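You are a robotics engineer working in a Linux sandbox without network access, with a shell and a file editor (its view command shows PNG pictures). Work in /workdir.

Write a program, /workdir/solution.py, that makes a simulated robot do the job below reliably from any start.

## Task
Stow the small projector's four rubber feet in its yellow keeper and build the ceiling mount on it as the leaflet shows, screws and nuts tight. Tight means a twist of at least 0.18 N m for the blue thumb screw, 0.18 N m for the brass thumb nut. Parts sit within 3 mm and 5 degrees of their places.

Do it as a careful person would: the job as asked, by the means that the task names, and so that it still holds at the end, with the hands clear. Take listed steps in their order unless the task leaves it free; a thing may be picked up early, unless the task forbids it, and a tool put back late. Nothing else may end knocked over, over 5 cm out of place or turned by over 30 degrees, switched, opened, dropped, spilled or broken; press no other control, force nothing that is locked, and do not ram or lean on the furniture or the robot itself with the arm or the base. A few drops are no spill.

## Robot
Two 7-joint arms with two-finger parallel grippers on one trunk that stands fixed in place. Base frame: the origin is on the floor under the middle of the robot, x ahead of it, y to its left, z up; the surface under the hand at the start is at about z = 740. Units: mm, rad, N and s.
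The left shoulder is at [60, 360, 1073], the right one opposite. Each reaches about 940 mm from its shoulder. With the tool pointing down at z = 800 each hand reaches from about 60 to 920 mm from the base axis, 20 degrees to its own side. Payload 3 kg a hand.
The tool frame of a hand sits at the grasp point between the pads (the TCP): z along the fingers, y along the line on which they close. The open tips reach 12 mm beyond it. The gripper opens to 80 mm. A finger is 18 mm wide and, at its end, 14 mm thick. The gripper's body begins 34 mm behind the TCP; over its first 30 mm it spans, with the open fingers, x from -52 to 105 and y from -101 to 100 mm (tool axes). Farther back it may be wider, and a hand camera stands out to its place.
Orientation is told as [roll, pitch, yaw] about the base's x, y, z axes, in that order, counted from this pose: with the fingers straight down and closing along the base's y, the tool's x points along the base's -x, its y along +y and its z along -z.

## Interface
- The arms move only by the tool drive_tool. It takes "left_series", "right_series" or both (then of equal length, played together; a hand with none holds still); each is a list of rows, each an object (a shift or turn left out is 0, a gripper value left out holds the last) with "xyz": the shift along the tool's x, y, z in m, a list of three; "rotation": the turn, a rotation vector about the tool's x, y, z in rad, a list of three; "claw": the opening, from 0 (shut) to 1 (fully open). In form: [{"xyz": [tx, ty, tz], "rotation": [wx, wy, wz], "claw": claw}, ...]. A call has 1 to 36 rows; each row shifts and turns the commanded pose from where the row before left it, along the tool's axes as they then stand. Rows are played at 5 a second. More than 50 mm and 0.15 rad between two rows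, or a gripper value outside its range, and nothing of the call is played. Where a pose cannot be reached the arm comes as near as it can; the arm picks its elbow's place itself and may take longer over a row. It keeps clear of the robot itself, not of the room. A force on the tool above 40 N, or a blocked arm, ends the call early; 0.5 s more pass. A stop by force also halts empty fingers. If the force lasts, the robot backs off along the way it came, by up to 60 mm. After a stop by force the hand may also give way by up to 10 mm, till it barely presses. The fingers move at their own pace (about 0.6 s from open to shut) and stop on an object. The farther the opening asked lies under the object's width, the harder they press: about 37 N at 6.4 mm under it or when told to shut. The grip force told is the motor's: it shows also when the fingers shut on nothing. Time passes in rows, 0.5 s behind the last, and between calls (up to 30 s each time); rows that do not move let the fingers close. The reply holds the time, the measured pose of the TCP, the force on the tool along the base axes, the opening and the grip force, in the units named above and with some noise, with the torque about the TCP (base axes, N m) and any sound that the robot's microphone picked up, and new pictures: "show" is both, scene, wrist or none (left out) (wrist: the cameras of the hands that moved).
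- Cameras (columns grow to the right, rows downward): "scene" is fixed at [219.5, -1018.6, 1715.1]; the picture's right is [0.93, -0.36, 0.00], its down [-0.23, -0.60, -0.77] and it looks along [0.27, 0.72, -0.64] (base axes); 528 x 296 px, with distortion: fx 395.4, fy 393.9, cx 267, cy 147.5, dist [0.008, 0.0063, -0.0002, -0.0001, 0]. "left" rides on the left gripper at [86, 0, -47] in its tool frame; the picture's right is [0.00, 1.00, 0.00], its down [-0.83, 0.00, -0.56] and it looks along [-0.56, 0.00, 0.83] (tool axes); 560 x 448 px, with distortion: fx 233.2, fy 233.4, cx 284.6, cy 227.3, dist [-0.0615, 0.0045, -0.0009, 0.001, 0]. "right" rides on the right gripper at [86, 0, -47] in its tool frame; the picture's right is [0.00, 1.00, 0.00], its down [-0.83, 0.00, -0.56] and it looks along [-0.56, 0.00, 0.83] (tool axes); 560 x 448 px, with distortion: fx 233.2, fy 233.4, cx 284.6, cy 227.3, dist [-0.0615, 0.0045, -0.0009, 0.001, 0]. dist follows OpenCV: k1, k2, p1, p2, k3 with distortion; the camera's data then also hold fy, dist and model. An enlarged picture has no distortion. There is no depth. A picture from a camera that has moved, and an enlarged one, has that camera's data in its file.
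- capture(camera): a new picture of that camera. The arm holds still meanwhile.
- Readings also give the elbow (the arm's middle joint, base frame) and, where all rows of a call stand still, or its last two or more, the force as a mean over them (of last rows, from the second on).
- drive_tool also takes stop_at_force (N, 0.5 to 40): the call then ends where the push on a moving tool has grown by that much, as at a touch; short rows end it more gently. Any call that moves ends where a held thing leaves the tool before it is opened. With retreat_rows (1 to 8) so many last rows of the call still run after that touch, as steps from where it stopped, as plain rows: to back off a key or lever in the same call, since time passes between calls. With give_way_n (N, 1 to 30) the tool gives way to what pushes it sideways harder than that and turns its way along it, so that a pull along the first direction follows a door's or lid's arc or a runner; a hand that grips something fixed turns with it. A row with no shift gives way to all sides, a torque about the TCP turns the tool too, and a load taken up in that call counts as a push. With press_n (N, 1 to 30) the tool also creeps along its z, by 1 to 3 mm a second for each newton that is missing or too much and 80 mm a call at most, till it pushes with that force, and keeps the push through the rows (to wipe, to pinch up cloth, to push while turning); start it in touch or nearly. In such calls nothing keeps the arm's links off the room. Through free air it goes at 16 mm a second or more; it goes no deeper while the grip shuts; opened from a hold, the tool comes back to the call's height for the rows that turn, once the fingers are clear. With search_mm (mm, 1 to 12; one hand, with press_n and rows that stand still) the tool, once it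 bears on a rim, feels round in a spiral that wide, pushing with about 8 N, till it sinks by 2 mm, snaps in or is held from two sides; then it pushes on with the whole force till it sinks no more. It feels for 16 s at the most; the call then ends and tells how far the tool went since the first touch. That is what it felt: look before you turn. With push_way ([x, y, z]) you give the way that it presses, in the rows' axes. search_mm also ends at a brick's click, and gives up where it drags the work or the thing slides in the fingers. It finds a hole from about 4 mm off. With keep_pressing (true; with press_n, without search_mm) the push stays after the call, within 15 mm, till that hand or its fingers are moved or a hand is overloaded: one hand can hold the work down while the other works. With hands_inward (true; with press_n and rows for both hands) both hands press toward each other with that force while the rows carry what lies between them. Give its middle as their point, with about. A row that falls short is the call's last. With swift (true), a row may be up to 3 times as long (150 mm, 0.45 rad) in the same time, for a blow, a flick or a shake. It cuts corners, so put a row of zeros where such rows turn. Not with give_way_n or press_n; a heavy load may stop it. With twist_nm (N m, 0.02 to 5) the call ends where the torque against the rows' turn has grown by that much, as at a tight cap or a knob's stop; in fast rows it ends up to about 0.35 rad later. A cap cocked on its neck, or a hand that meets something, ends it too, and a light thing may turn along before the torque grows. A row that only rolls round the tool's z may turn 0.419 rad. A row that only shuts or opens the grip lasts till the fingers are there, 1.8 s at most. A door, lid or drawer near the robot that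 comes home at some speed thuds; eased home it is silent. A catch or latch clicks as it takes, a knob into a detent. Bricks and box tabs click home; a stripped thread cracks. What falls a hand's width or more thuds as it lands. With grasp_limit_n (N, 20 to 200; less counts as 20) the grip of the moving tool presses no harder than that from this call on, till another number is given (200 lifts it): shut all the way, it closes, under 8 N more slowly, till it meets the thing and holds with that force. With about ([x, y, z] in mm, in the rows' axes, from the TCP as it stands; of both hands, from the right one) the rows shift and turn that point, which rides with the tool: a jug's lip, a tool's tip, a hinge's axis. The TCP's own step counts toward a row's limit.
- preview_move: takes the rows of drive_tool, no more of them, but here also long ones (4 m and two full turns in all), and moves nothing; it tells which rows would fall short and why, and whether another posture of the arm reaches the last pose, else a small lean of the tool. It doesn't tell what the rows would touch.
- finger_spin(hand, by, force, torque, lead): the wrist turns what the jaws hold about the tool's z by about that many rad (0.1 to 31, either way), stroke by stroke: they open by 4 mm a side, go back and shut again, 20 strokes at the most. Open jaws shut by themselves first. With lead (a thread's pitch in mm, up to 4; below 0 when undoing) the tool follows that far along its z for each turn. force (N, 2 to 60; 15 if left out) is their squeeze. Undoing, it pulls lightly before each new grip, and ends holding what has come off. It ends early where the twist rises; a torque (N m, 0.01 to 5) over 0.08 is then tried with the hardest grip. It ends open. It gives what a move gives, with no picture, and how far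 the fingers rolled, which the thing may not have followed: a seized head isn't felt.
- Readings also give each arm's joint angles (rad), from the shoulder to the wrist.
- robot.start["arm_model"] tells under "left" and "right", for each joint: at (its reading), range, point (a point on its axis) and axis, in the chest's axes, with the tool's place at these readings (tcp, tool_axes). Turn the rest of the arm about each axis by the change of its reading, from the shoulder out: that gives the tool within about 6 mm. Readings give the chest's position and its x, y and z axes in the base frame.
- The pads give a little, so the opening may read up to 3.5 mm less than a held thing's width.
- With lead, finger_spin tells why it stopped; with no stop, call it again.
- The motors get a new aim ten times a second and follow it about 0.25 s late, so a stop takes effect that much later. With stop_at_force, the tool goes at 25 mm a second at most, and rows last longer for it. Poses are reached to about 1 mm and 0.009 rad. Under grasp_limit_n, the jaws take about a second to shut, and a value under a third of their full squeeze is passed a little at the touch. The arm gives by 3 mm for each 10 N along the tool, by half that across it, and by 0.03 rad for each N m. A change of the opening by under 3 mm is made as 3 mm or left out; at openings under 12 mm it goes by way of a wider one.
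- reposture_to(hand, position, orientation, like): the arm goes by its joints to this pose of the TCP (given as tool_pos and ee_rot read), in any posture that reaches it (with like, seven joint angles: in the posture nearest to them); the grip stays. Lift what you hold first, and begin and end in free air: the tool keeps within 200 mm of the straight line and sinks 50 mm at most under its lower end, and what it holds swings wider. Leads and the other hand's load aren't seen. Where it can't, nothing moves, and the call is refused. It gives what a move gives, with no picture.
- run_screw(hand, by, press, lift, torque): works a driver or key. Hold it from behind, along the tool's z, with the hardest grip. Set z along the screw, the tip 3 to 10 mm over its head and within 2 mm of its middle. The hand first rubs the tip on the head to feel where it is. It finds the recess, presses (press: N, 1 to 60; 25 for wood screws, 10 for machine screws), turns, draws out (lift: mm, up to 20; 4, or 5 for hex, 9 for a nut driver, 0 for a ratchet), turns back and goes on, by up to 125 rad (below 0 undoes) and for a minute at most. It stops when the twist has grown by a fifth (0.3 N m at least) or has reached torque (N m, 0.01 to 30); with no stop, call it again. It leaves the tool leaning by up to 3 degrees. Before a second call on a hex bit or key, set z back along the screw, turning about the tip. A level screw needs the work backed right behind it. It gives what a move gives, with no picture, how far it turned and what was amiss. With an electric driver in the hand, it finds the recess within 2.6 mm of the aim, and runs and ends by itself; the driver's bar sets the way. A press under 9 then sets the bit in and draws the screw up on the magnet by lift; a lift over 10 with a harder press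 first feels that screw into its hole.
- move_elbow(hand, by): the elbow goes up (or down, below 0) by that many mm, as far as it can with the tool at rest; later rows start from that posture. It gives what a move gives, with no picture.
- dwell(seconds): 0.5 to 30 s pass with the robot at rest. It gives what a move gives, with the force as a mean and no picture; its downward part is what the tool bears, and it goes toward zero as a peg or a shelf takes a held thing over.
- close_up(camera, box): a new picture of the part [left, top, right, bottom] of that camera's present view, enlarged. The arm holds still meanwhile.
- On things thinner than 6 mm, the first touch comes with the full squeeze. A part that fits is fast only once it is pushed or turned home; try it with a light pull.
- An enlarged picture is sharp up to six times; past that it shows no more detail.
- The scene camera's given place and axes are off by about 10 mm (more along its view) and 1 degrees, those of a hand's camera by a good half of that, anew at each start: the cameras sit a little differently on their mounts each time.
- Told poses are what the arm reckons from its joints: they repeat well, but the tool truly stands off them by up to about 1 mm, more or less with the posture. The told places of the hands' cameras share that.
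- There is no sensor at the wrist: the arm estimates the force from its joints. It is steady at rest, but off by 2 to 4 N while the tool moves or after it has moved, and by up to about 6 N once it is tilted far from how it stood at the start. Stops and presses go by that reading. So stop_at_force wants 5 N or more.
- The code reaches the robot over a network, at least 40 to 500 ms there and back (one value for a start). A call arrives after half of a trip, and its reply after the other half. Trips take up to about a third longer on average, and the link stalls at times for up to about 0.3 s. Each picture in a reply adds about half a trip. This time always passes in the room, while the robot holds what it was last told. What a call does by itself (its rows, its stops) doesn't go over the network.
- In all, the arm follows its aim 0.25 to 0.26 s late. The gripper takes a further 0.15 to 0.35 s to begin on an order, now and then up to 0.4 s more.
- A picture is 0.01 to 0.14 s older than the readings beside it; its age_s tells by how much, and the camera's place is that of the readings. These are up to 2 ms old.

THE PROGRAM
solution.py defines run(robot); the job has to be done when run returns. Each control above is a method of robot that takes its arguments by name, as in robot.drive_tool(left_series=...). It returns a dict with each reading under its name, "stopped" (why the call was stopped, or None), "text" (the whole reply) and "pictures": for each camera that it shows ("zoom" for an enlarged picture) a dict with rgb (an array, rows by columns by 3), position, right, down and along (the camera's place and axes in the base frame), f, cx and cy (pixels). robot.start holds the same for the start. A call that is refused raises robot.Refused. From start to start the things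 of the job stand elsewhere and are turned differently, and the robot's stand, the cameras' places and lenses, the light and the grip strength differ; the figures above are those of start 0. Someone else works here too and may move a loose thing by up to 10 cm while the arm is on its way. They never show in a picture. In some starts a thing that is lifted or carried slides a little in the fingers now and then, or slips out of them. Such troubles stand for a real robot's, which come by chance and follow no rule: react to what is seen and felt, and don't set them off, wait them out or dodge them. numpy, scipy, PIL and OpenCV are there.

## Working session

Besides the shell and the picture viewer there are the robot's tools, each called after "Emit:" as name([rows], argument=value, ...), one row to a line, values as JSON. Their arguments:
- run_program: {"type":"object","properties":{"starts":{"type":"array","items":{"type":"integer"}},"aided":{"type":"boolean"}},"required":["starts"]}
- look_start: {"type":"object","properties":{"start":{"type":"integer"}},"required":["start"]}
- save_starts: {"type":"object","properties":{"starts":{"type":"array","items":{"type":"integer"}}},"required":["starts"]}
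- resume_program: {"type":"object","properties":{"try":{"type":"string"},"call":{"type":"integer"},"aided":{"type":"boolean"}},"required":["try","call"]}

Start 0 reads:
t: 0.0
left_tool_pos: [614.9, 298.1, 1097.1]
left_ee_rot: [0.0, 0.0, 0.0]
left_ft_force: [0.0, 0.0, 0.0]
left_ft_torque: [0.0, 0.0, 0.0]
left_finger_gap: 79.9
left_grip_force: 0.0
left_joint angles: [0.037, 0.012, 0.075, 1.984, -0.002, 1.143, 0.112]
left_elbow: [145.9, 350.8, 1388.1]
right_tool_pos: [519.8, -176.3, 1056.9]
right_ee_rot: [0.0, 0.0, 0.0]
right_ft_force: [0.0, 0.0, 0.0]
right_ft_torque: [0.0, 0.0, 0.0]
right_finger_gap: 79.9
right_grip_force: 0.1
right_joint angles: [0.272, -0.141, 0.105, 2.269, 0.017, 1.012, 0.367]
right_elbow: [93.0, -342.0, 1397.0]
chest position: [0.1, 0.1, 1073.0]
chest axes: [[1.0, 0.0, 0.0], [0.0, 1.0, 0.0], [0.0, 0.0, 1.0]]
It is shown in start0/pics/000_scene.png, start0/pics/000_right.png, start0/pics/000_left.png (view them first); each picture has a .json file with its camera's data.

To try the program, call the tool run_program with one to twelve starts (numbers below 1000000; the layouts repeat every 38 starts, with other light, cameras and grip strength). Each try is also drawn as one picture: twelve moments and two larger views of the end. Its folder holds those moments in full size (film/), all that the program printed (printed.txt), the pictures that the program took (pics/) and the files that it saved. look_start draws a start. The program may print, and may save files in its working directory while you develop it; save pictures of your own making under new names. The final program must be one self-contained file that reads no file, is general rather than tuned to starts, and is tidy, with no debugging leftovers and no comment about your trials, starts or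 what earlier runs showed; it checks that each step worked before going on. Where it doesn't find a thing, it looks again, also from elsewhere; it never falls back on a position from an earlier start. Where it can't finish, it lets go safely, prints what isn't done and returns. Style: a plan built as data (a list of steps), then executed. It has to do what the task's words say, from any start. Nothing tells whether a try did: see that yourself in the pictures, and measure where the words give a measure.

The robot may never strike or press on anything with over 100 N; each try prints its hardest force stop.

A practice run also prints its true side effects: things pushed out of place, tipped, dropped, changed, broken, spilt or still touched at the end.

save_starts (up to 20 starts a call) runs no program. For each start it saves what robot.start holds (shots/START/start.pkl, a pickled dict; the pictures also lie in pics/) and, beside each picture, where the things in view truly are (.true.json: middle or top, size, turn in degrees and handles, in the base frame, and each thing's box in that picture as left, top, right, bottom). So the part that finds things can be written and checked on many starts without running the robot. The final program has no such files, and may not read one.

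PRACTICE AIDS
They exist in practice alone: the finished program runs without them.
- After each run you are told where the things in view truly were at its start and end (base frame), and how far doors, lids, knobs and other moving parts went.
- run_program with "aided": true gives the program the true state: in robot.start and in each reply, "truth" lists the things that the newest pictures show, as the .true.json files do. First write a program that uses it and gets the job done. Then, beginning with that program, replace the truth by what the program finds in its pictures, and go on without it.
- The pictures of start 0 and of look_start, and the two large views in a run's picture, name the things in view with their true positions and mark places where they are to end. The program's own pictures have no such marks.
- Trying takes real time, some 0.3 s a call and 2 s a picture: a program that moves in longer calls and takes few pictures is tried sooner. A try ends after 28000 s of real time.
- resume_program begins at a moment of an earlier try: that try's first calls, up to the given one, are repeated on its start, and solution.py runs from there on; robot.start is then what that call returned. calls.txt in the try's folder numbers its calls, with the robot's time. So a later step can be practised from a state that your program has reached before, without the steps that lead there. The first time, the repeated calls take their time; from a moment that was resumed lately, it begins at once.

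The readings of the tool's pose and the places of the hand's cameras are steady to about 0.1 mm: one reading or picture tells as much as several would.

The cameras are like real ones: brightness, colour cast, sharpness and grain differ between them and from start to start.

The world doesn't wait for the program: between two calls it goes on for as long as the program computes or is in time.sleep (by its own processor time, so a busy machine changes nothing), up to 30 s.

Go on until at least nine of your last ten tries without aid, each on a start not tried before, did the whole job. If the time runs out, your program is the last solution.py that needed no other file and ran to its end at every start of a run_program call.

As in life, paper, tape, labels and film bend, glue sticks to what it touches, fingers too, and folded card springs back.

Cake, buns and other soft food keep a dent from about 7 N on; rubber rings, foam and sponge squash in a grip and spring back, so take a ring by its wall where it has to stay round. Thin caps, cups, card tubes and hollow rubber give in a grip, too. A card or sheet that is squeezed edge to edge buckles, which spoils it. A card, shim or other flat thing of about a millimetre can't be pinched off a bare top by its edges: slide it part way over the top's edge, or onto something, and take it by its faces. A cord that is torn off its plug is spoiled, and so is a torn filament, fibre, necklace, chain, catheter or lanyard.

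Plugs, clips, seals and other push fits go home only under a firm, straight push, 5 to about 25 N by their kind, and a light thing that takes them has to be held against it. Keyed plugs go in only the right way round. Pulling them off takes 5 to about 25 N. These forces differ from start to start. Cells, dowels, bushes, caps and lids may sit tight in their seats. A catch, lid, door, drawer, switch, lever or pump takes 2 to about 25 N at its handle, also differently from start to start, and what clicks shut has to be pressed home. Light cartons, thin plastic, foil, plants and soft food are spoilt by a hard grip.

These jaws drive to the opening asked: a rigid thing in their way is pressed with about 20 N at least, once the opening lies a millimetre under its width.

```bash
cd /workdir; ls -laR . | head -50; nproc; free -g; python3 -V; pip list 2>/dev/null | head -50
```

```text
.:
total 16
drwxr-xr-x  4 agent agent 4096 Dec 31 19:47 .
drwxr-xr-x 22 root  root  4096 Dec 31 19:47 ..
drwxr-xr-x  2 agent agent 4096 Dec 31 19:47 pics
drwxr-xr-x  3 agent agent 4096 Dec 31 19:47 start0

./pics:
total 8
drwxr-xr-x 2 agent agent 4096 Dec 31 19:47 .
drwxr-xr-x 4 agent agent 4096 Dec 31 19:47 ..

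./start0:
total 12
drwxr-xr-x 3 agent agent 4096 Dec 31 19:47 .
drwxr-xr-x 4 agent agent 4096 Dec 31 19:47 ..
drwxr-xr-x 2 agent agent 4096 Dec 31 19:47 pics

./start0/pics:
total 1008
drwxr-xr-x 2 agent agent   4096 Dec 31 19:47 .
drwxr-xr-x 3 agent agent   4096 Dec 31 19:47 ..
-rw-r--r-- 1 agent agent    269 Jan  1  1970 000_left.json
-rw-r--r-- 1 agent agent 371115 Jan  1  1970 000_left.png
-rw-r--r-- 1 agent agent    272 Jan  1  1970 000_right.json
-rw-r--r-- 1 agent agent 380312 Jan  1  1970 000_right.png
-rw-r--r-- 1 agent agent    275 Jan  1  1970 000_scene.json
-rw-r--r-- 1 agent agent 254895 Jan  1  1970 000_scene.png
2
               total        used        free      shared  buff/cache   available
Mem:               3           0           3           0           0           3
Swap:              0           0           0
Python 3.13.15
```

View /workdir/start0/pics/000_scene.png

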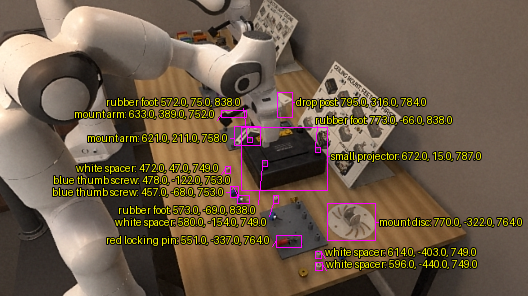

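View /workdir/start0/pics/000_right.png

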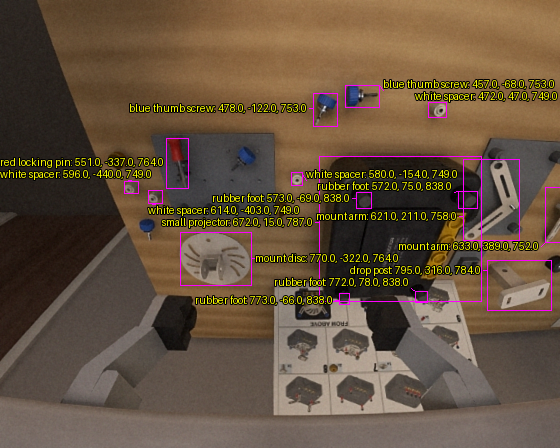

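View /workdir/start0/pics/000_left.png

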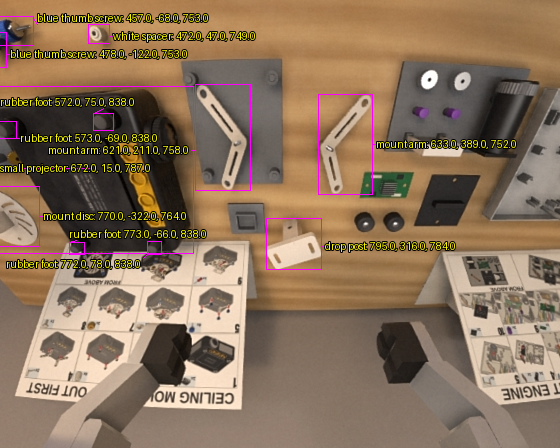

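Emit:
save_starts(starts=[0,1,2,3,4,5,6,7,8,9,10,11,12,13,14,15,16,17,18,19])

```text
shots/0: start.pkl, pics/000_scene.true.json, pics/000_right.true.json, pics/000_left.true.json
shots/1: start.pkl, pics/000_scene.true.json, pics/000_right.true.json, pics/000_left.true.json
shots/2: start.pkl, pics/000_scene.true.json, pics/000_right.true.json, pics/000_left.true.json
shots/3: start.pkl, pics/000_scene.true.json, pics/000_right.true.json, pics/000_left.true.json
shots/4: start.pkl, pics/000_scene.true.json, pics/000_right.true.json, pics/000_left.true.json
shots/5: start.pkl, pics/000_scene.true.json, pics/000_right.true.json, pics/000_left.true.json
shots/6: start.pkl, pics/000_scene.true.json, pics/000_right.true.json, pics/000_left.true.json
shots/7: start.pkl, pics/000_scene.true.json, pics/000_right.true.json, pics/000_left.true.json
shots/8: start.pkl, pics/000_scene.true.json, pics/000_right.true.json, pics/000_left.true.json
shots/9: start.pkl, pics/000_scene.true.json, pics/000_right.true.json, pics/000_left.true.json
shots/10: start.pkl, pics/000_scene.true.json, pics/000_right.true.json, pics/000_left.true.json
shots/11: start.pkl, pics/000_scene.true.json, pics/000_right.true.json, pics/000_left.true.json
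shots/12: start.pkl, pics/000_scene.true.json, pics/000_right.true.json, pics/000_left.true.json
shots/13: start.pkl, pics/000_scene.true.json, pics/000_right.true.json, pics/000_left.true.json
shots/14: start.pkl, pics/000_scene.true.json, pics/000_right.true.json, pics/000_left.true.json
shots/15: start.pkl, pics/000_scene.true.json, pics/000_right.true.json, pics/000_left.true.json
shots/16: start.pkl, pics/000_scene.true.json, pics/000_right.true.json, pics/000_left.true.json
shots/17: start.pkl, pics/000_scene.true.json, pics/000_right.true.json, pics/000_left.true.json
shots/18: start.pkl, pics/000_scene.true.json, pics/000_right.true.json, pics/000_left.true.json
shots/19: start.pkl, pics/000_scene.true.json, pics/000_right.true.json, pics/000_left.true.json
```

```bash
cd /workdir; cat start0/pics/*.json; python3 -c "
import numpy, scipy, cv2, PIL; print(numpy.__version__, scipy.__version__, cv2.__version__, PIL.__version__)"; python3 -m pip list 2>/dev/null; which gcc g++ cc
```

```text
{"position": [529.6, 299.3, 1145.5], "right": [0.0007, 1.0, 0.0009], "down": [0.8278, -0.0012, 0.561], "along": [0.561, 0.0004, -0.8278], "f": 233.2, "cx": 284.6, "cy": 227.3, "fy": 233.4, "dist": [-0.0615, 0.0045, -0.0009, 0.001, 0], "model": "radial", "age_s": 0.046}{"position": [434.1, -175.6, 1104.8], "right": [0.0003, 1.0, 0.0011], "down": [0.8278, -0.0008, 0.5611], "along": [0.5611, 0.0008, -0.8278], "f": 233.2, "cx": 284.6, "cy": 227.3, "fy": 233.4, "dist": [-0.0615, 0.0045, -0.0009, 0.001, 0], "model": "radial", "age_s": 0.024}{"position": [219.5, -1018.6, 1715.1], "right": [0.9342, -0.3567, 0.0], "down": [-0.2284, -0.5982, -0.7681], "along": [0.274, 0.7176, -0.6403], "f": 395.4, "cx": 267.0, "cy": 147.5, "fy": 393.9, "dist": [0.008, 0.0063, -0.0002, -0.0001, 0], "model":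 "radial", "age_s": 0.065}2.3.5 1.16.1 4.12.0 12.3.0which: no gcc in (/usr/local/sbin:/usr/local/bin:/usr/sbin:/usr/bin:/sbin:/bin)
which: no g++ in (/usr/local/sbin:/usr/local/bin:/usr/sbin:/usr/bin:/sbin:/bin)
which: no cc in (/usr/local/sbin:/usr/local/bin:/usr/sbin:/usr/bin:/sbin:/bin)
```

Emit:
save_starts(starts=[20,21,22,23,24,25,26,27,28,29,30,31,32,33,34,35,36,37])

```text
shots/20: start.pkl, pics/000_scene.true.json, pics/000_right.true.json, pics/000_left.true.json
shots/21: start.pkl, pics/000_scene.true.json, pics/000_right.true.json, pics/000_left.true.json
shots/22: start.pkl, pics/000_scene.true.json, pics/000_right.true.json, pics/000_left.true.json
shots/23: start.pkl, pics/000_scene.true.json, pics/000_right.true.json, pics/000_left.true.json
shots/24: start.pkl, pics/000_scene.true.json, pics/000_right.true.json, pics/000_left.true.json
shots/25: start.pkl, pics/000_scene.true.json, pics/000_right.true.json, pics/000_left.true.json
shots/26: start.pkl, pics/000_scene.true.json, pics/000_right.true.json, pics/000_left.true.json
shots/27: start.pkl, pics/000_scene.true.json, pics/000_right.true.json, pics/000_left.true.json
shots/28: start.pkl, pics/000_scene.true.json, pics/000_right.true.json, pics/000_left.true.json
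shots/29: start.pkl, pics/000_scene.true.json, pics/000_right.true.json, pics/000_left.true.json
shots/30: start.pkl, pics/000_scene.true.json, pics/000_right.true.json, pics/000_left.true.json
shots/31: start.pkl, pics/000_scene.true.json, pics/000_right.true.json, pics/000_left.true.json
shots/32: start.pkl, pics/000_scene.true.json, pics/000_right.true.json, pics/000_left.true.json
shots/33: start.pkl, pics/000_scene.true.json, pics/000_right.true.json, pics/000_left.true.json
shots/34: start.pkl, pics/000_scene.true.json, pics/000_right.true.json, pics/000_left.true.json
shots/35: start.pkl, pics/000_scene.true.json, pics/000_right.true.json, pics/000_left.true.json
shots/36: start.pkl, pics/000_scene.true.json, pics/000_right.true.json, pics/000_left.true.json
shots/37: start.pkl, pics/000_scene.true.json, pics/000_right.true.json, pics/000_left.true.json
```

```bash
cd /workdir; ls -R shots/0; for c in scene right left; do python3 -c "
import json
d=json.load(open('shots/0/pics/000_$c.true.json'))
print(type(d))
if isinstance(d,dict):
  for k,v in d.items():
    if isinstance(v,list):
      print(k)
      for e in v: print('  ',e)
    else: print(k,v)
else:
  for e in d: print(e)
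"; done; python3 -c "
import pickle
d=pickle.load(open('shots/0/start.pkl','rb'))
for k,v in d.items():
  if k=='pictures':
    for c,p in v.items(): print(c,{a:(b if a!='rgb' else b.shape) for a,b in p.items()})
  else: print(k,repr(v))
"
```

```text
shots/0:
pics
start.pkl

shots/0/pics:
000_left.json
000_left.png
000_left.true.json
000_right.json
000_right.png
000_right.true.json
000_scene.json
000_scene.png
000_scene.true.json
<class 'dict'>
time_s 0.0
things
   {'name': 'small projector', 'centre': [672.0, 15.0, 787.0], 'size': [260.0, 231.0, 94.0], 'yaw': -179.0, 'tilt': 0, 'foot_top_z': [740.0, 834.0], 'box': [241, 127, 327, 190]}
   {'name': 'rubber foot', 'centre': [772.0, 78.0, 838.0], 'size': [17.0, 16.0, 17.0], 'yaw': -179.0, 'tilt': 0, 'foot_top_z': [829.0, 846.0]}
   {'name': 'rubber foot', 'centre': [773.0, -66.0, 838.0], 'size': [17.0, 16.0, 17.0], 'yaw': -179.0, 'tilt': 0, 'foot_top_z': [829.0, 846.0], 'box': [315, 147, 320, 152]}
   {'name': 'rubber foot', 'centre': [572.0, 75.0, 838.0], 'size': [17.0, 16.0, 17.0], 'yaw': -179.0, 'tilt': 0, 'foot_top_z': [829.0, 846.0], 'box': [247, 137, 252, 142]}
   {'name': 'rubber foot', 'centre': [573.0, -69.0, 838.0], 'size': [17.0, 16.0, 17.0], 'yaw': -179.0, 'tilt': 0, 'foot_top_z': [829.0, 846.0], 'box': [262, 160, 267, 166]}
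   {'name': 'white spacer', 'centre': [596.0, -440.0, 749.0], 'size': [17.0, 17.0, 18.0], 'yaw': -167.0, 'tilt': 0, 'foot_top_z': [740.0, 758.0], 'box': [315, 262, 322, 270]}
   {'name': 'white spacer', 'centre': [614.0, -403.0, 749.0], 'size': [17.0, 17.0, 18.0], 'yaw': -74.0, 'tilt': 0, 'foot_top_z': [740.0, 758.0], 'box': [315, 251, 321, 258]}
   {'name': 'white spacer', 'centre': [580.0, -154.0, 749.0], 'size': [17.0, 17.0, 18.0], 'yaw': 43.0, 'tilt': 0, 'foot_top_z': [740.0, 758.0], 'box': [273, 195, 278, 203]}
   {'name': 'white spacer', 'centre': [472.0, 47.0, 749.0], 'size': [17.0, 17.0, 18.0], 'yaw': 77.0, 'tilt': 0, 'foot_top_z': [740.0, 758.0], 'box': [225, 166, 230, 173]}
   {'name': 'mount arm', 'centre': [633.0, 389.0, 752.0], 'size': [67.0, 167.0, 36.0], 'yaw': 80.0, 'tilt': 19, 'foot_top_z': [724.0, 780.0], 'box': [221, 110, 246, 117]}
   {'name': 'mount arm', 'centre': [621.0, 211.0, 758.0], 'size': [67.0, 167.0, 36.0], 'yaw': -83.0, 'tilt': 19, 'foot_top_z': [730.0, 786.0], 'box': [234, 126, 260, 145]}
   {'name': 'mount disc', 'centre': [770.0, -322.0, 764.0], 'size': [150.0, 150.0, 48.0], 'yaw': 5.0, 'tilt': 0, 'foot_top_z': [740.0, 788.0], 'box': [327, 203, 375, 240]}
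   {'name': 'drop post', 'centre': [795.0, 316.0, 784.0], 'size': [88.0, 50.0, 88.0], 'yaw': -68.0, 'tilt': 0, 'foot_top_z': [740.0, 828.0], 'box': [277, 92, 292, 117]}
   {'name': 'red locking pin', 'centre': [551.0, -337.0, 764.0], 'size': [17.0, 17.0, 76.0], 'yaw': -90.0, 'tilt': 90, 'foot_top_z': [755.0, 772.0], 'box': [276, 235, 301, 247]}
   {'name': 'blue thumb screw', 'centre': [478.0, -122.0, 753.0], 'size': [26.0, 26.0, 41.0], 'yaw': -24.0, 'tilt': 90, 'foot_top_z': [740.0, 766.0], 'box': [237, 195, 249, 203]}
   {'name': 'blue thumb screw', 'centre': [457.0, -68.0, 753.0], 'size': [26.0, 26.0, 41.0], 'yaw': 94.0, 'tilt': 90, 'foot_top_z': [740.0, 766.0], 'box': [230, 186, 238, 197]}
<class 'dict'>
time_s 0.0
things
   {'name': 'small projector', 'centre': [672.0, 15.0, 787.0], 'size': [260.0, 231.0, 94.0], 'yaw': -179.0, 'tilt': 0, 'foot_top_z': [740.0, 834.0], 'box': [319, 156, 481, 301]}
   {'name': 'rubber foot', 'centre': [772.0, 78.0, 838.0], 'size': [17.0, 16.0, 17.0], 'yaw': -179.0, 'tilt': 0, 'foot_top_z': [829.0, 846.0], 'box': [415, 291, 427, 302]}
   {'name': 'rubber foot', 'centre': [773.0, -66.0, 838.0], 'size': [17.0, 16.0, 17.0], 'yaw': -179.0, 'tilt': 0, 'foot_top_z': [829.0, 846.0], 'box': [339, 293, 349, 304]}
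   {'name': 'rubber foot', 'centre': [572.0, 75.0, 838.0], 'size': [17.0, 16.0, 17.0], 'yaw': -179.0, 'tilt': 0, 'foot_top_z': [829.0, 846.0], 'box': [458, 191, 477, 208]}
   {'name': 'rubber foot', 'centre': [573.0, -69.0, 838.0], 'size': [17.0, 16.0, 17.0], 'yaw': -179.0, 'tilt': 0, 'foot_top_z': [829.0, 846.0], 'box': [356, 192, 371, 208]}
   {'name': 'white spacer', 'centre': [596.0, -440.0, 749.0], 'size': [17.0, 17.0, 18.0], 'yaw': -167.0, 'tilt': 0, 'foot_top_z': [740.0, 758.0], 'box': [124, 181, 138, 193]}
   {'name': 'white spacer', 'centre': [614.0, -403.0, 749.0], 'size': [17.0, 17.0, 18.0], 'yaw': -74.0, 'tilt': 0, 'foot_top_z': [740.0, 758.0], 'box': [148, 190, 162, 203]}
   {'name': 'white spacer', 'centre': [580.0, -154.0, 749.0], 'size': [17.0, 17.0, 18.0], 'yaw': 43.0, 'tilt': 0, 'foot_top_z': [740.0, 758.0], 'box': [291, 172, 302, 185]}
   {'name': 'white spacer', 'centre': [472.0, 47.0, 749.0], 'size': [17.0, 17.0, 18.0], 'yaw': 77.0, 'tilt': 0, 'foot_top_z': [740.0, 758.0], 'box': [428, 102, 446, 117]}
   {'name': 'mount arm', 'centre': [633.0, 389.0, 752.0], 'size': [67.0, 167.0, 36.0], 'yaw': 80.0, 'tilt': 19, 'foot_top_z': [724.0, 780.0], 'box': [545, 187, 590, 242]}
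   {'name': 'mount arm', 'centre': [621.0, 211.0, 758.0], 'size': [67.0, 167.0, 36.0], 'yaw': -83.0, 'tilt': 19, 'foot_top_z': [730.0, 786.0], 'box': [463, 159, 519, 240]}
   {'name': 'mount disc', 'centre': [770.0, -322.0, 764.0], 'size': [150.0, 150.0, 48.0], 'yaw': 5.0, 'tilt': 0, 'foot_top_z': [740.0, 788.0], 'box': [180, 232, 251, 285]}
   {'name': 'drop post', 'centre': [795.0, 316.0, 784.0], 'size': [88.0, 50.0, 88.0], 'yaw': -68.0, 'tilt': 0, 'foot_top_z': [740.0, 828.0], 'box': [487, 260, 551, 310]}
   {'name': 'red locking pin', 'centre': [551.0, -337.0, 764.0], 'size': [17.0, 17.0, 76.0], 'yaw': -90.0, 'tilt': 90, 'foot_top_z': [755.0, 772.0], 'box': [166, 138, 188, 188]}
   {'name': 'blue thumb screw', 'centre': [478.0, -122.0, 753.0], 'size': [26.0, 26.0, 41.0], 'yaw': -24.0, 'tilt': 90, 'foot_top_z': [740.0, 766.0], 'box': [313, 93, 337, 126]}
   {'name': 'blue thumb screw', 'centre': [457.0, -68.0, 753.0], 'size': [26.0, 26.0, 41.0], 'yaw': 94.0, 'tilt': 90, 'foot_top_z': [740.0, 766.0], 'box': [345, 85, 379, 107]}
<class 'dict'>
time_s 0.0
things
   {'name': 'small projector', 'centre': [672.0, 15.0, 787.0], 'size': [260.0, 231.0, 94.0], 'yaw': -179.0, 'tilt': 0, 'foot_top_z': [740.0, 834.0], 'box': [-9, 86, 193, 253]}
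   {'name': 'rubber foot', 'centre': [772.0, 78.0, 838.0], 'size': [17.0, 16.0, 17.0], 'yaw': -179.0, 'tilt': 0, 'foot_top_z': [829.0, 846.0], 'box': [147, 241, 161, 254]}
   {'name': 'rubber foot', 'centre': [773.0, -66.0, 838.0], 'size': [17.0, 16.0, 17.0], 'yaw': -179.0, 'tilt': 0, 'foot_top_z': [829.0, 846.0], 'box': [69, 242, 84, 254]}
   {'name': 'rubber foot', 'centre': [572.0, 75.0, 838.0], 'size': [17.0, 16.0, 17.0], 'yaw': -179.0, 'tilt': 0, 'foot_top_z': [829.0, 846.0], 'box': [93, 113, 113, 130]}
   {'name': 'rubber foot', 'centre': [573.0, -69.0, 838.0], 'size': [17.0, 16.0, 17.0], 'yaw': -179.0, 'tilt': 0, 'foot_top_z': [829.0, 846.0], 'box': [-6, 121, 16, 138]}
   {'name': 'white spacer', 'centre': [596.0, -440.0, 749.0], 'size': [17.0, 17.0, 18.0], 'yaw': -167.0, 'tilt': 0, 'foot_top_z': [740.0, 758.0]}
   {'name': 'white spacer', 'centre': [614.0, -403.0, 749.0], 'size': [17.0, 17.0, 18.0], 'yaw': -74.0, 'tilt': 0, 'foot_top_z': [740.0, 758.0]}
   {'name': 'white spacer', 'centre': [580.0, -154.0, 749.0], 'size': [17.0, 17.0, 18.0], 'yaw': 43.0, 'tilt': 0, 'foot_top_z': [740.0, 758.0]}
   {'name': 'white spacer', 'centre': [472.0, 47.0, 749.0], 'size': [17.0, 17.0, 18.0], 'yaw': 77.0, 'tilt': 0, 'foot_top_z': [740.0, 758.0], 'box': [88, 24, 109, 43]}
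   {'name': 'mount arm', 'centre': [633.0, 389.0, 752.0], 'size': [67.0, 167.0, 36.0], 'yaw': 80.0, 'tilt': 19, 'foot_top_z': [724.0, 780.0], 'box': [318, 94, 372, 194]}
   {'name': 'mount arm', 'centre': [621.0, 211.0, 758.0], 'size': [67.0, 167.0, 36.0], 'yaw': -83.0, 'tilt': 19, 'foot_top_z': [730.0, 786.0], 'box': [195, 84, 250, 190]}
   {'name': 'mount disc', 'centre': [770.0, -322.0, 764.0], 'size': [150.0, 150.0, 48.0], 'yaw': 5.0, 'tilt': 0, 'foot_top_z': [740.0, 788.0], 'box': [-18, 186, 39, 246]}
   {'name': 'drop post', 'centre': [795.0, 316.0, 784.0], 'size': [88.0, 50.0, 88.0], 'yaw': -68.0, 'tilt': 0, 'foot_top_z': [740.0, 828.0], 'box': [266, 218, 321, 269]}
   {'name': 'red locking pin', 'centre': [551.0, -337.0, 764.0], 'size': [17.0, 17.0, 76.0], 'yaw': -90.0, 'tilt': 90, 'foot_top_z': [755.0, 772.0]}
   {'name': 'blue thumb screw', 'centre': [478.0, -122.0, 753.0], 'size': [26.0, 26.0, 41.0], 'yaw': -24.0, 'tilt': 90, 'foot_top_z': [740.0, 766.0], 'box': [-10, 32, 6, 67]}
   {'name': 'blue thumb screw', 'centre': [457.0, -68.0, 753.0], 'size': [26.0, 26.0, 41.0], 'yaw': 94.0, 'tilt': 90, 'foot_top_z': [740.0, 766.0], 'box': [-6, 16, 33, 45]}
stopped None
text 't: 0.0\nleft_tool_pos: [614.9, 298.1, 1097.1]\nleft_ee_rot: [0.0, 0.0, 0.0]\nleft_ft_force: [0.0, 0.0, 0.0]\nleft_ft_torque: [0.0, 0.0, 0.0]\nleft_finger_gap: 79.9\nleft_grip_force: 0.0\nleft_joint angles: [0.037, 0.012, 0.075, 1.984, -0.002, 1.143, 0.112]\nleft_elbow: [145.9, 350.8, 1388.1]\nright_tool_pos: [519.8, -176.3, 1056.9]\nright_ee_rot: [0.0, 0.0, 0.0]\nright_ft_force: [0.0, 0.0, 0.0]\nright_ft_torque: [0.0, 0.0, 0.0]\nright_finger_gap: 79.9\nright_grip_force: 0.1\nright_joint angles: [0.272, -0.141, 0.105, 2.269, 0.017, 1.012, 0.367]\nright_elbow: [93.0, -342.0, 1397.0]\nchest position: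 [0.1, 0.1, 1073.0]\nchest axes: [[1.0, 0.0, 0.0], [0.0, 1.0, 0.0], [0.0, 0.0, 1.0]]'
t 0.0
left_tool_pos [614.9, 298.1, 1097.1]
left_ee_rot [0.0, 0.0, 0.0]
left_ft_force [0.0, 0.0, 0.0]
left_ft_torque [0.0, 0.0, 0.0]
left_finger_gap 79.9
left_grip_force 0.0
left_joint angles [0.037, 0.012, 0.075, 1.984, -0.002, 1.143, 0.112]
left_elbow [145.9, 350.8, 1388.1]
right_tool_pos [519.8, -176.3, 1056.9]
right_ee_rot [0.0, 0.0, 0.0]
right_ft_force [0.0, 0.0, 0.0]
right_ft_torque [0.0, 0.0, 0.0]
right_finger_gap 79.9
right_grip_force 0.1
right_joint angles [0.272, -0.141, 0.105, 2.269, 0.017, 1.012, 0.367]
right_elbow [93.0, -342.0, 1397.0]
chest position [0.1, 0.1, 1073.0]
chest axes [[1.0, 0.0, 0.0], [0.0, 1.0, 0.0], [0.0, 0.0, 1.0]]
scene {'position': array([  219.5, -1018.6,  1715.1]), 'right': array([ 0.9342, -0.3567,  0.    ]), 'down': array([-0.2284, -0.5982, -0.7681]), 'along': array([ 0.274 ,  0.7176, -0.6403]), 'f': 395.4, 'cx': 267.0, 'cy': 147.5, 'fy': 393.9, 'dist': array([ 0.008 ,  0.0063, -0.0002, -0.0001,  0.    ]), 'model': 'radial', 'age_s': 0.065, 'rgb': (296, 528, 3)}
right {'position': array([ 434.1, -175.6, 1104.8]), 'right': array([3.0e-04, 1.0e+00, 1.1e-03]), 'down': array([ 8.278e-01, -8.000e-04,  5.611e-01]), 'along': array([ 5.611e-01,  8.000e-04, -8.278e-01]), 'f': 233.2, 'cx': 284.6, 'cy': 227.3, 'fy': 233.4, 'dist': array([-0.0615,  0.0045, -0.0009,  0.001 ,  0.    ]), 'model': 'radial', 'age_s': 0.024, 'rgb': (448, 560, 3)}
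left {'position': array([ 529.6,  299.3, 1145.5]), 'right': array([7.e-04, 1.e+00, 9.e-04]), 'down': array([ 0.8278, -0.0012,  0.561 ]), 'along': array([ 5.610e-01,  4.000e-04, -8.278e-01]), 'f': 233.2, 'cx': 284.6, 'cy': 227.3, 'fy': 233.4, 'dist': array([-0.0615,  0.0045, -0.0009,  0.001 ,  0.    ]), 'model': 'radial', 'age_s': 0.046, 'rgb': (448, 560, 3)}
arm_model {'left': {'at': [0.03683, 0.01274, 0.07435, 1.98479, -0.00105, 1.14389, 0.11153], 'range': [[-2.86234, 2.86234], [-1.72788, 1.72788], [-2.86234, 2.86234], [0.10472, 3.03687], [-2.86234, 2.86234], [-0.57596, 3.12414], [-3.64774, 2.07694]], 'point': [[60.0, 360.0, 0.0], [60.0, 360.0, 0.0], [64.0, 359.9, 316.0], [146.0, 350.7, 314.9], [527.3, 308.1, 231.1], [527.3, 308.1, 231.1], [614.8, 298.3, 124.1]], 'axis': [[0.0, 0.0, -1.0], [0.0368, 0.9993, 0.0], [-0.0126, 0.0005, -0.9999], [0.1109, 0.9938, -0.0009], [-0.9047, 0.1013, 0.4139], [0.1113, 0.9938, -0.0001], [-0.0001, 0.0001, 1.0]], 'slides': [False, False, False, False, False, False, False], 'tcp': [614.8, 298.3, 24.1], 'tool_axes': [[-1.0, -0.0001, -0.0001], [-0.0001, 1.0, -0.0001], [0.0001, -0.0001, -1.0]]}, 'right': {'at': [0.27227, -0.14102, 0.10507, 2.26945, 0.01745, 1.01229, 0.36669], 'range': [[-2.86234, 2.86234], [-1.72788, 1.72788], [-2.86234, 2.86234], [0.10472, 3.03687], [-2.86234, 2.86234], [-0.57596, 3.12414], [-3.64774, 2.07694]], 'point': [[60.0, -360.0, 0.0], [60.0, -360.0, 0.0], [17.2, -371.9, 312.9], [93.1, -341.8, 324.4], [437.4, -207.9, 190.9], [437.4, -207.9, 190.9], [519.5, -176.3, 83.9]], 'axis': [[0.0, 0.0, 1.0], [-0.2689, 0.9632, 0.0], [-0.1354, -0.0378, 0.9901], [-0.3674, 0.9299, -0.0147], [0.7916, 0.3044, -0.5298], [-0.3589, 0.9334, 0.0], [0.0001, 0.0, -1.0]], 'slides': [False, False, False, False, False, False, False], 'tcp': [519.6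, -176.3, -16.1], 'tool_axes': [[-1.0, -0.0003, -0.0001], [-0.0003, 1.0, 0.0], [0.0001, 0.0, -1.0]]}}
```

```bash
cd /workdir; cat > solution.py <<'E'
import numpy as np
def run(robot):
    r=robot.close_up(camera='scene', box=[310,70,440,190]); print(r['text']); print({k:v for k,v in r['pictures']['zoom'].items() if k!='rgb'}, r['pictures']['zoom']['rgb'].shape)
    r=robot.close_up(camera='right', box=[270,275,500,420]); print({k:v for k,v in r['pictures']['zoom'].items() if k!='rgb'}, r['pictures']['zoom']['rgb'].shape)
    r=robot.close_up(camera='left', box=[10,235,260,410])
    r=robot.close_up(camera='right', box=[310,150,490,310])
    r=robot.close_up(camera='right', box=[110,120,310,290])
    r=robot.close_up(camera='left', box=[170,50,400,280])
    print(r.keys())
E
python3 - <<'E'
from PIL import Image
ims=[Image.open(f'/workdir/shots/{i}/pics/000_scene.png').crop((130,30,480,296)) for i in range(20)]
W=Image.new('RGB',(350*5,266*4))
for i,m in enumerate(ims): W.paste(m,((i%5)*350,(i//5)*266))
W.save('/workdir/m1.png')
E
```

```text
(no output)
```

Emit:
run_program(starts=[0], aided=true)

```text
start 0: the program ran to its end; ended at 3 s after 6 calls; force stops 0; side effects: none; picture: runs/003_start0/film.png
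truly, at the start (base frame, mm): small projector middle [672.0, 15.0, 787.0], turned -179.0 degrees; rubber foot middle [772.0, 78.0, 838.0], turned -179.0 degrees; rubber foot middle [773.0, -66.0, 838.0], turned -179.0 degrees; rubber foot middle [572.0, 75.0, 838.0], turned -179.0 degrees; rubber foot middle [573.0, -69.0, 838.0], turned -179.0 degrees; white spacer middle [596.0, -440.0, 749.0], turned -167.0 degrees; white spacer middle [614.0, -403.0, 749.0], turned -74.0 degrees; white spacer middle [580.0, -154.0, 749.0], turned 43.0 degrees; white spacer middle [472.0, 47.0, 749.0], turned 77.0 degrees; mount arm middle [633.0, 389.0, 752.0], turned 80.0 degrees; mount arm middle [621.0, 211.0, 758.0], turned -83.0 degrees; mount disc middle [770.0, -322.0, 764.0], turned 5.0 degrees; drop post middle [795.0, 316.0, 784.0], turned -68.0 degrees; red locking pin middle [551.0, -337.0, 764.0], turned -90.0 degrees; blue thumb screw middle [478.0, -122.0, 753.0], turned -24.0 degrees; blue thumb screw middle [457.0, -68.0, 753.0], turned 94.0 degrees
truly, at the end (base frame, mm): small projector middle [672.0, 15.0, 787.0], turned -179.0 degrees; rubber foot middle [772.0, 78.0, 838.0], turned -179.0 degrees; rubber foot middle [773.0, -66.0, 838.0], turned -179.0 degrees; rubber foot middle [572.0, 75.0, 838.0], turned -179.0 degrees; rubber foot middle [573.0, -69.0, 838.0], turned -179.0 degrees; white spacer middle [596.0, -440.0, 749.0], turned -167.0 degrees; white spacer middle [614.0, -403.0, 749.0], turned -74.0 degrees; white spacer middle [580.0, -154.0, 749.0], turned 43.0 degrees; white spacer middle [472.0, 47.0, 749.0], turned 77.0 degrees; mount arm middle [633.0, 389.0, 752.0], turned 80.0 degrees; mount arm middle [621.0, 211.0, 758.0],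 turned -83.0 degrees; mount disc middle [770.0, -322.0, 764.0], turned 5.0 degrees; drop post middle [795.0, 316.0, 784.0], turned -68.0 degrees; red locking pin middle [551.0, -337.0, 764.0], turned -90.0 degrees; blue thumb screw middle [478.0, -122.0, 753.0], turned -24.0 degrees; blue thumb screw middle [457.0, -68.0, 753.0], turned 94.0 degrees
2.46 times; it has an f, cx and cy of its own
{'position': array([  219.5, -1018.6,  1715.1]), 'right': array([ 0.9342, -0.3567,  0.    ]), 'down': array([-0.2284, -0.5982, -0.7681]), 'along': array([ 0.274 ,  0.7176, -0.6403]), 'f': 972.5, 'cx': -1.4, 'cy': 191.1, 'age_s': 0.082} (296, 528, 3)
{'position': array([ 434.1, -175.6, 1104.9]), 'right': array([4.0e-04, 1.0e+00, 1.3e-03]), 'down': array([ 0.8277, -0.001 ,  0.5612]), 'along': array([ 0.5612,  0.0009, -0.8277]), 'f': 513.6, 'cx': 33.9, 'cy': -66.0, 'age_s': 0.04} (445, 560, 3)
dict_keys(['stopped', 'text', '1.85 times; it has an f, cx and cy of its own', 'truth', 'pictures'])
```

View /workdir/m1.png

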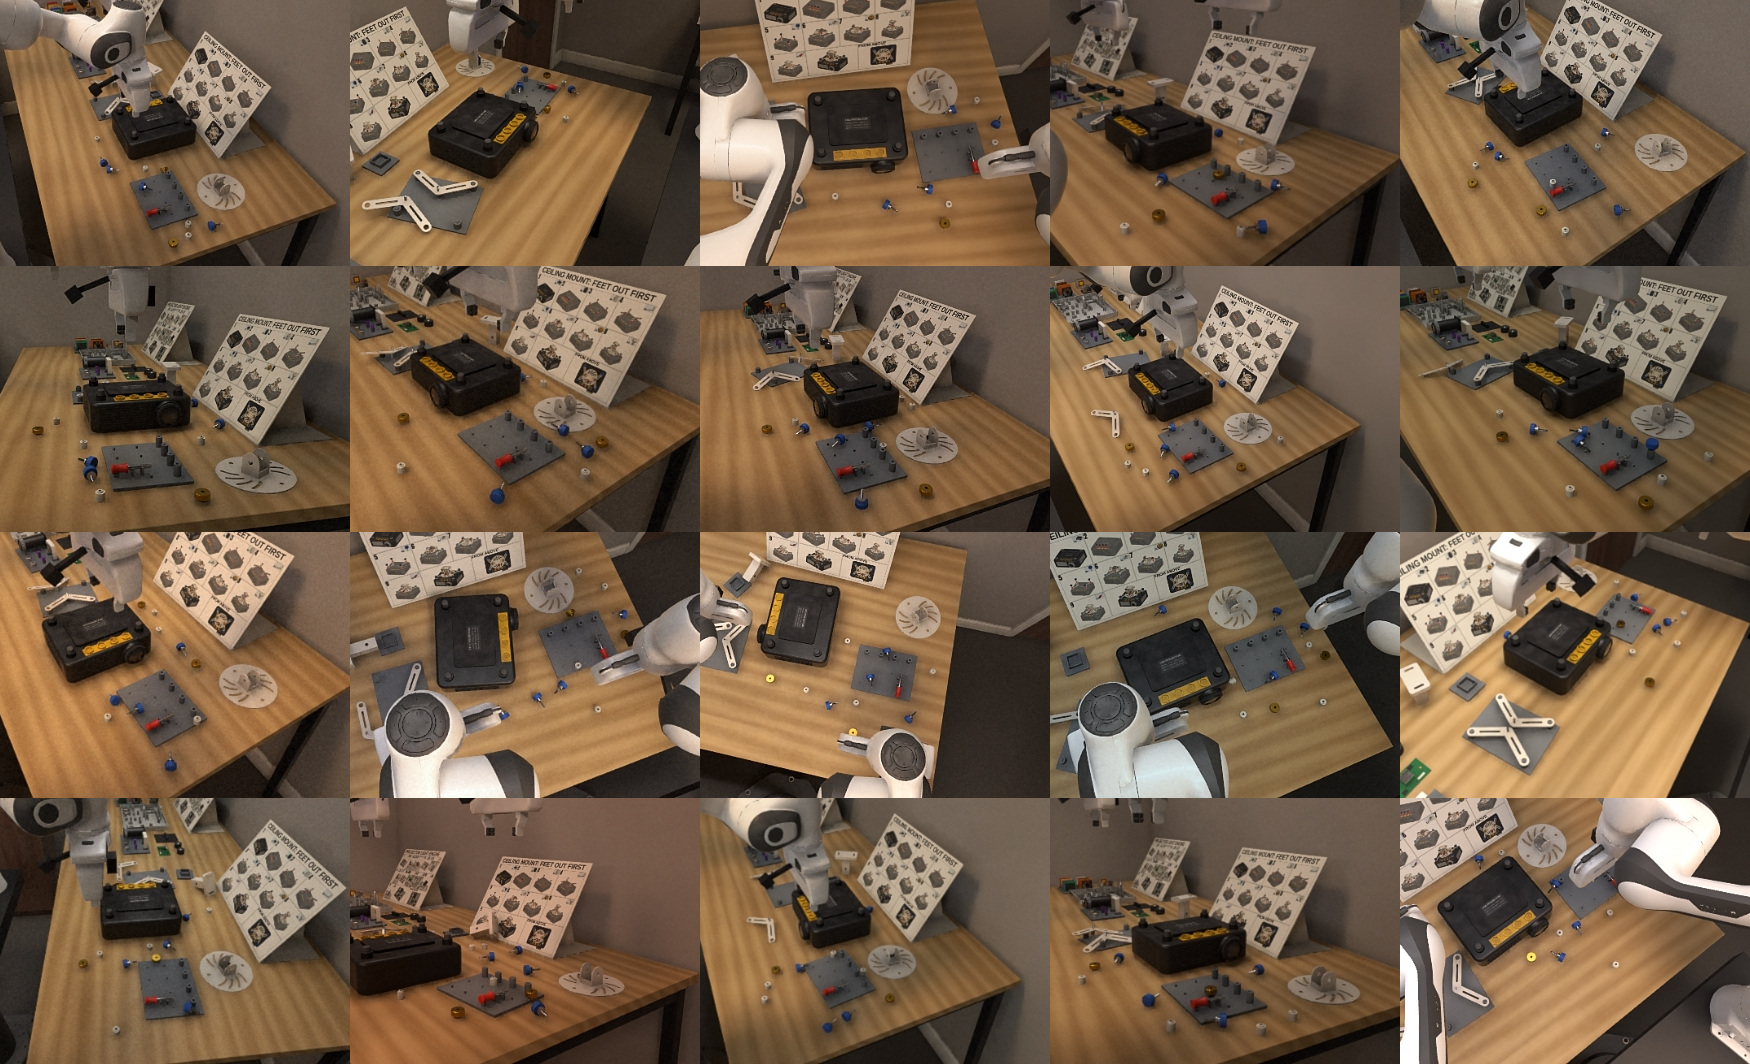

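```bash
cd /workdir; ls -R runs/003_start0; cat runs/003_start0/calls.txt; cat runs/003_start0/printed.txt
```

```text
runs/003_start0:
calls.txt
film
film.png
pics
printed.txt
solution.py

runs/003_start0/film:
00_0s.png
01_0s.png
02_0s.png
03_0s.png
04_0s.png
05_0s.png
06_3s.png
07_3s.png
08_3s.png
09_3s.png
10_3s.png
11_3s.png

runs/003_start0/pics:
000_left.json
000_left.png
000_right.json
000_right.png
000_scene.json
000_scene.png
001_zoom.json
001_zoom.png
002_zoom.json
002_zoom.png
003_zoom.json
003_zoom.png
004_zoom.json
004_zoom.png
005_zoom.json
005_zoom.png
006_zoom.json
006_zoom.png
1 0.1 s close_up
2 0.6 s close_up
3 1.1 s close_up
4 1.5 s close_up
5 1.9 s close_up
6 2.3 s close_up
2.46 times; it has an f, cx and cy of its own
{'position': array([  219.5, -1018.6,  1715.1]), 'right': array([ 0.9342, -0.3567,  0.    ]), 'down': array([-0.2284, -0.5982, -0.7681]), 'along': array([ 0.274 ,  0.7176, -0.6403]), 'f': 972.5, 'cx': -1.4, 'cy': 191.1, 'age_s': 0.082} (296, 528, 3)
{'position': array([ 434.1, -175.6, 1104.9]), 'right': array([4.0e-04, 1.0e+00, 1.3e-03]), 'down': array([ 0.8277, -0.001 ,  0.5612]), 'along': array([ 0.5612,  0.0009, -0.8277]), 'f': 513.6, 'cx': 33.9, 'cy': -66.0, 'age_s': 0.04} (445, 560, 3)
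dict_keys(['stopped', 'text', '1.85 times; it has an f, cx and cy of its own', 'truth', 'pictures'])
```

View /workdir/runs/003_start0/film.png

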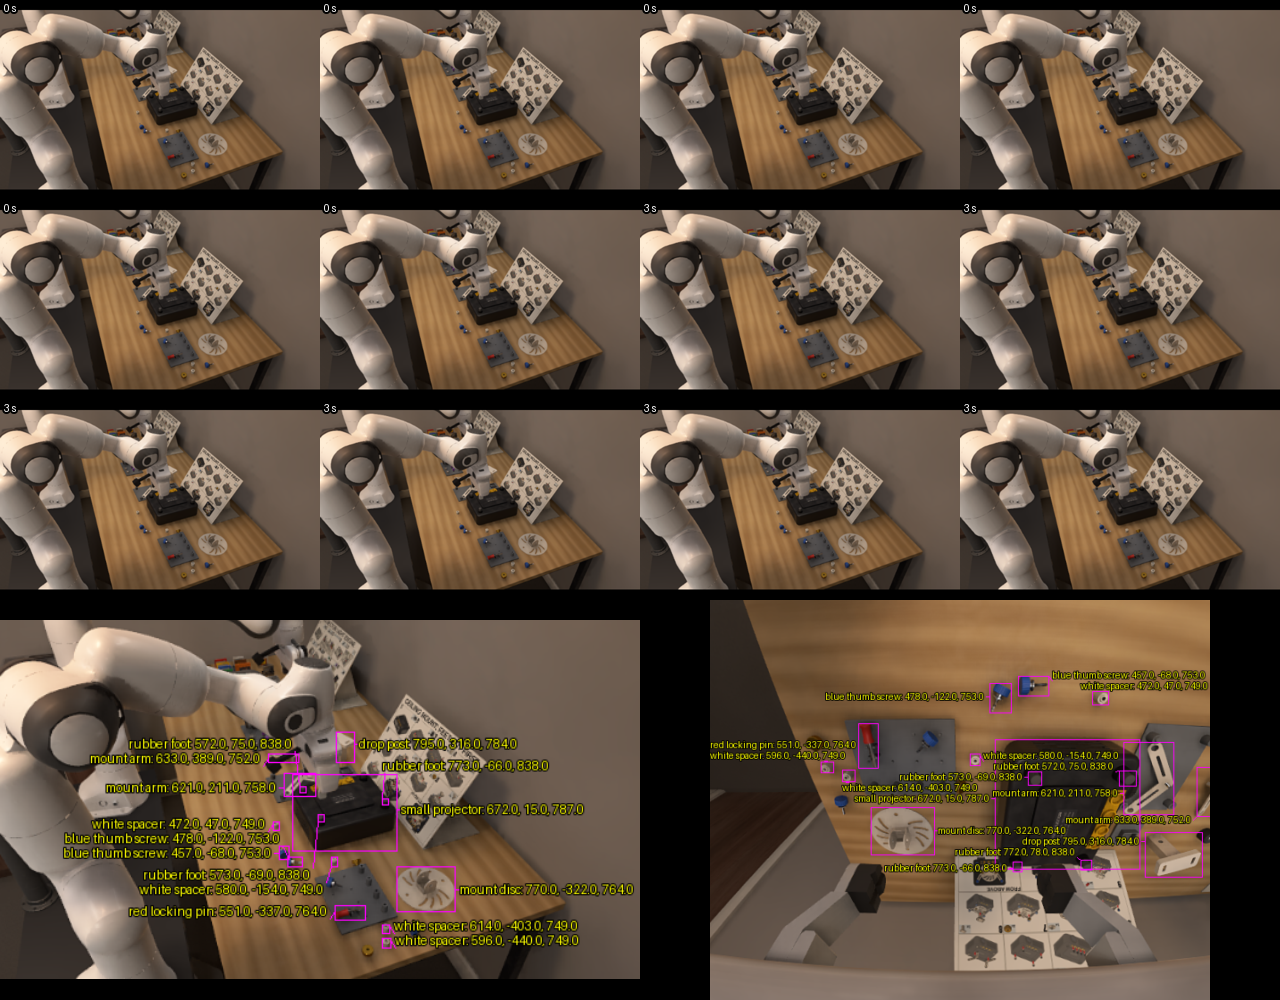

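```bash
cd /workdir; mkdir -p dev; cat > dev/lib0.py <<'E'
import numpy as np, cv2, pickle
from scipy.spatial.transform import Rotation as Rot
R0=np.diag([-1.,1,-1])
def rpy(r,p,y): return Rot.from_euler('xyz',[r,p,y]).as_matrix()@R0
class A:
    def __init__(s,robot):
        s.r=robot; s.last=dict(robot.start); s.n=0
    def upd(s,r):
        for k,v in r.items(): s.last[k]=v
        return r
    def pose(s,h):
        return np.array(s.last[h+'_tool_pos'],float), rpy(*s.last[h+'_ee_rot'])
    def rows(s,h,P,R,step=40,astep=0.13,claw=None,P0=None,Ra=None):
        if P0 is None: P0,Ra=s.pose(h)
        P=np.array(P,float)
        rv=Rot.from_matrix(Ra.T@R).as_rotvec()
        n=max(1,int(np.ceil(max(np.linalg.norm(P-P0)/step,np.linalg.norm(rv)/astep))))
        out=[];Rc=Ra
        for i in range(n):
            row={'xyz':list(Rc.T@(P-P0)/n/1000),'rotation':list(rv/n)}
            if claw is not None: row['claw']=claw
            out.append(row); Rc=Rc@Rot.from_rotvec(rv/n).as_matrix()
        return out
    def go(s,h,P,R=None,step=40,astep=0.13,claw=None,**kw):
        if R is None: R=s.pose(h)[1]
        rows=s.rows(h,P,R,step,astep,claw)
        while rows:
            r=s.upd(s.r.drive_tool(**{h+'_series':rows[:36]},**kw)); rows=rows[36:]
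            if r['stopped']: print('STOP',r['stopped']); break
        p,Rm=s.pose(h)
        print('go',h,np.round(P,1),'->',p,s.last[h+'_ee_rot'],'err',np.round(p-P,1),np.round(Rot.from_matrix(R.T@Rm).magnitude(),3),'F',s.last[h+'_ft_force'],'gap',s.last[h+'_finger_gap'],'q',s.last[h+'_joint angles'],'t',s.last['t'])
        return r
    def claw(s,h,mm,**kw):
        r=s.upd(s.r.drive_tool(**{h+'_series':[{'claw':mm/80}]},**kw)); print('claw',mm,r[h+'_finger_gap'],r[h+'_grip_force'],r['stopped']); return r
    def zoom(s,cam,box): return s.r.close_up(camera=cam,box=[int(b) for b in box])['pictures']['zoom']
    def cap(s,cam): return s.r.capture(camera=cam)['pictures'][cam]
def proj(pic,P):
    d=np.asarray(P,float)-pic['position']
    x=d@pic['right']/(d@pic['along']); y=d@pic['down']/(d@pic['along'])
    if 'dist' in pic:
        k1,k2,p1,p2,k3=pic['dist']; r2=x*x+y*y; k=1+k1*r2+k2*r2*r2+k3*r2**3
        x,y=x*k+2*p1*x*y+p2*(r2+2*x*x), y*k+p1*(r2+2*y*y)+2*p2*x*y
    return np.stack([pic['cx']+pic['f']*x,pic['cy']+pic.get('fy',pic['f'])*y],-1)
E
cat dev/lib0.py > solution.py; cat >> solution.py <<'E'
def run(robot):
    a=A(robot)
    r=a.go('right',[720,20,1080],rpy(0,-0.45,0)); print(r['text']); print(r.keys())
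    a.cap('right')
    a.go('right',[720,20,1080],rpy(0,-0.45,0))
    for y in range(3):
      for x in range(3):
        a.zoom('right',[150+x*90,90+y*70,150+x*90+100,90+y*70+80])
E
```

```text
(no output)
```

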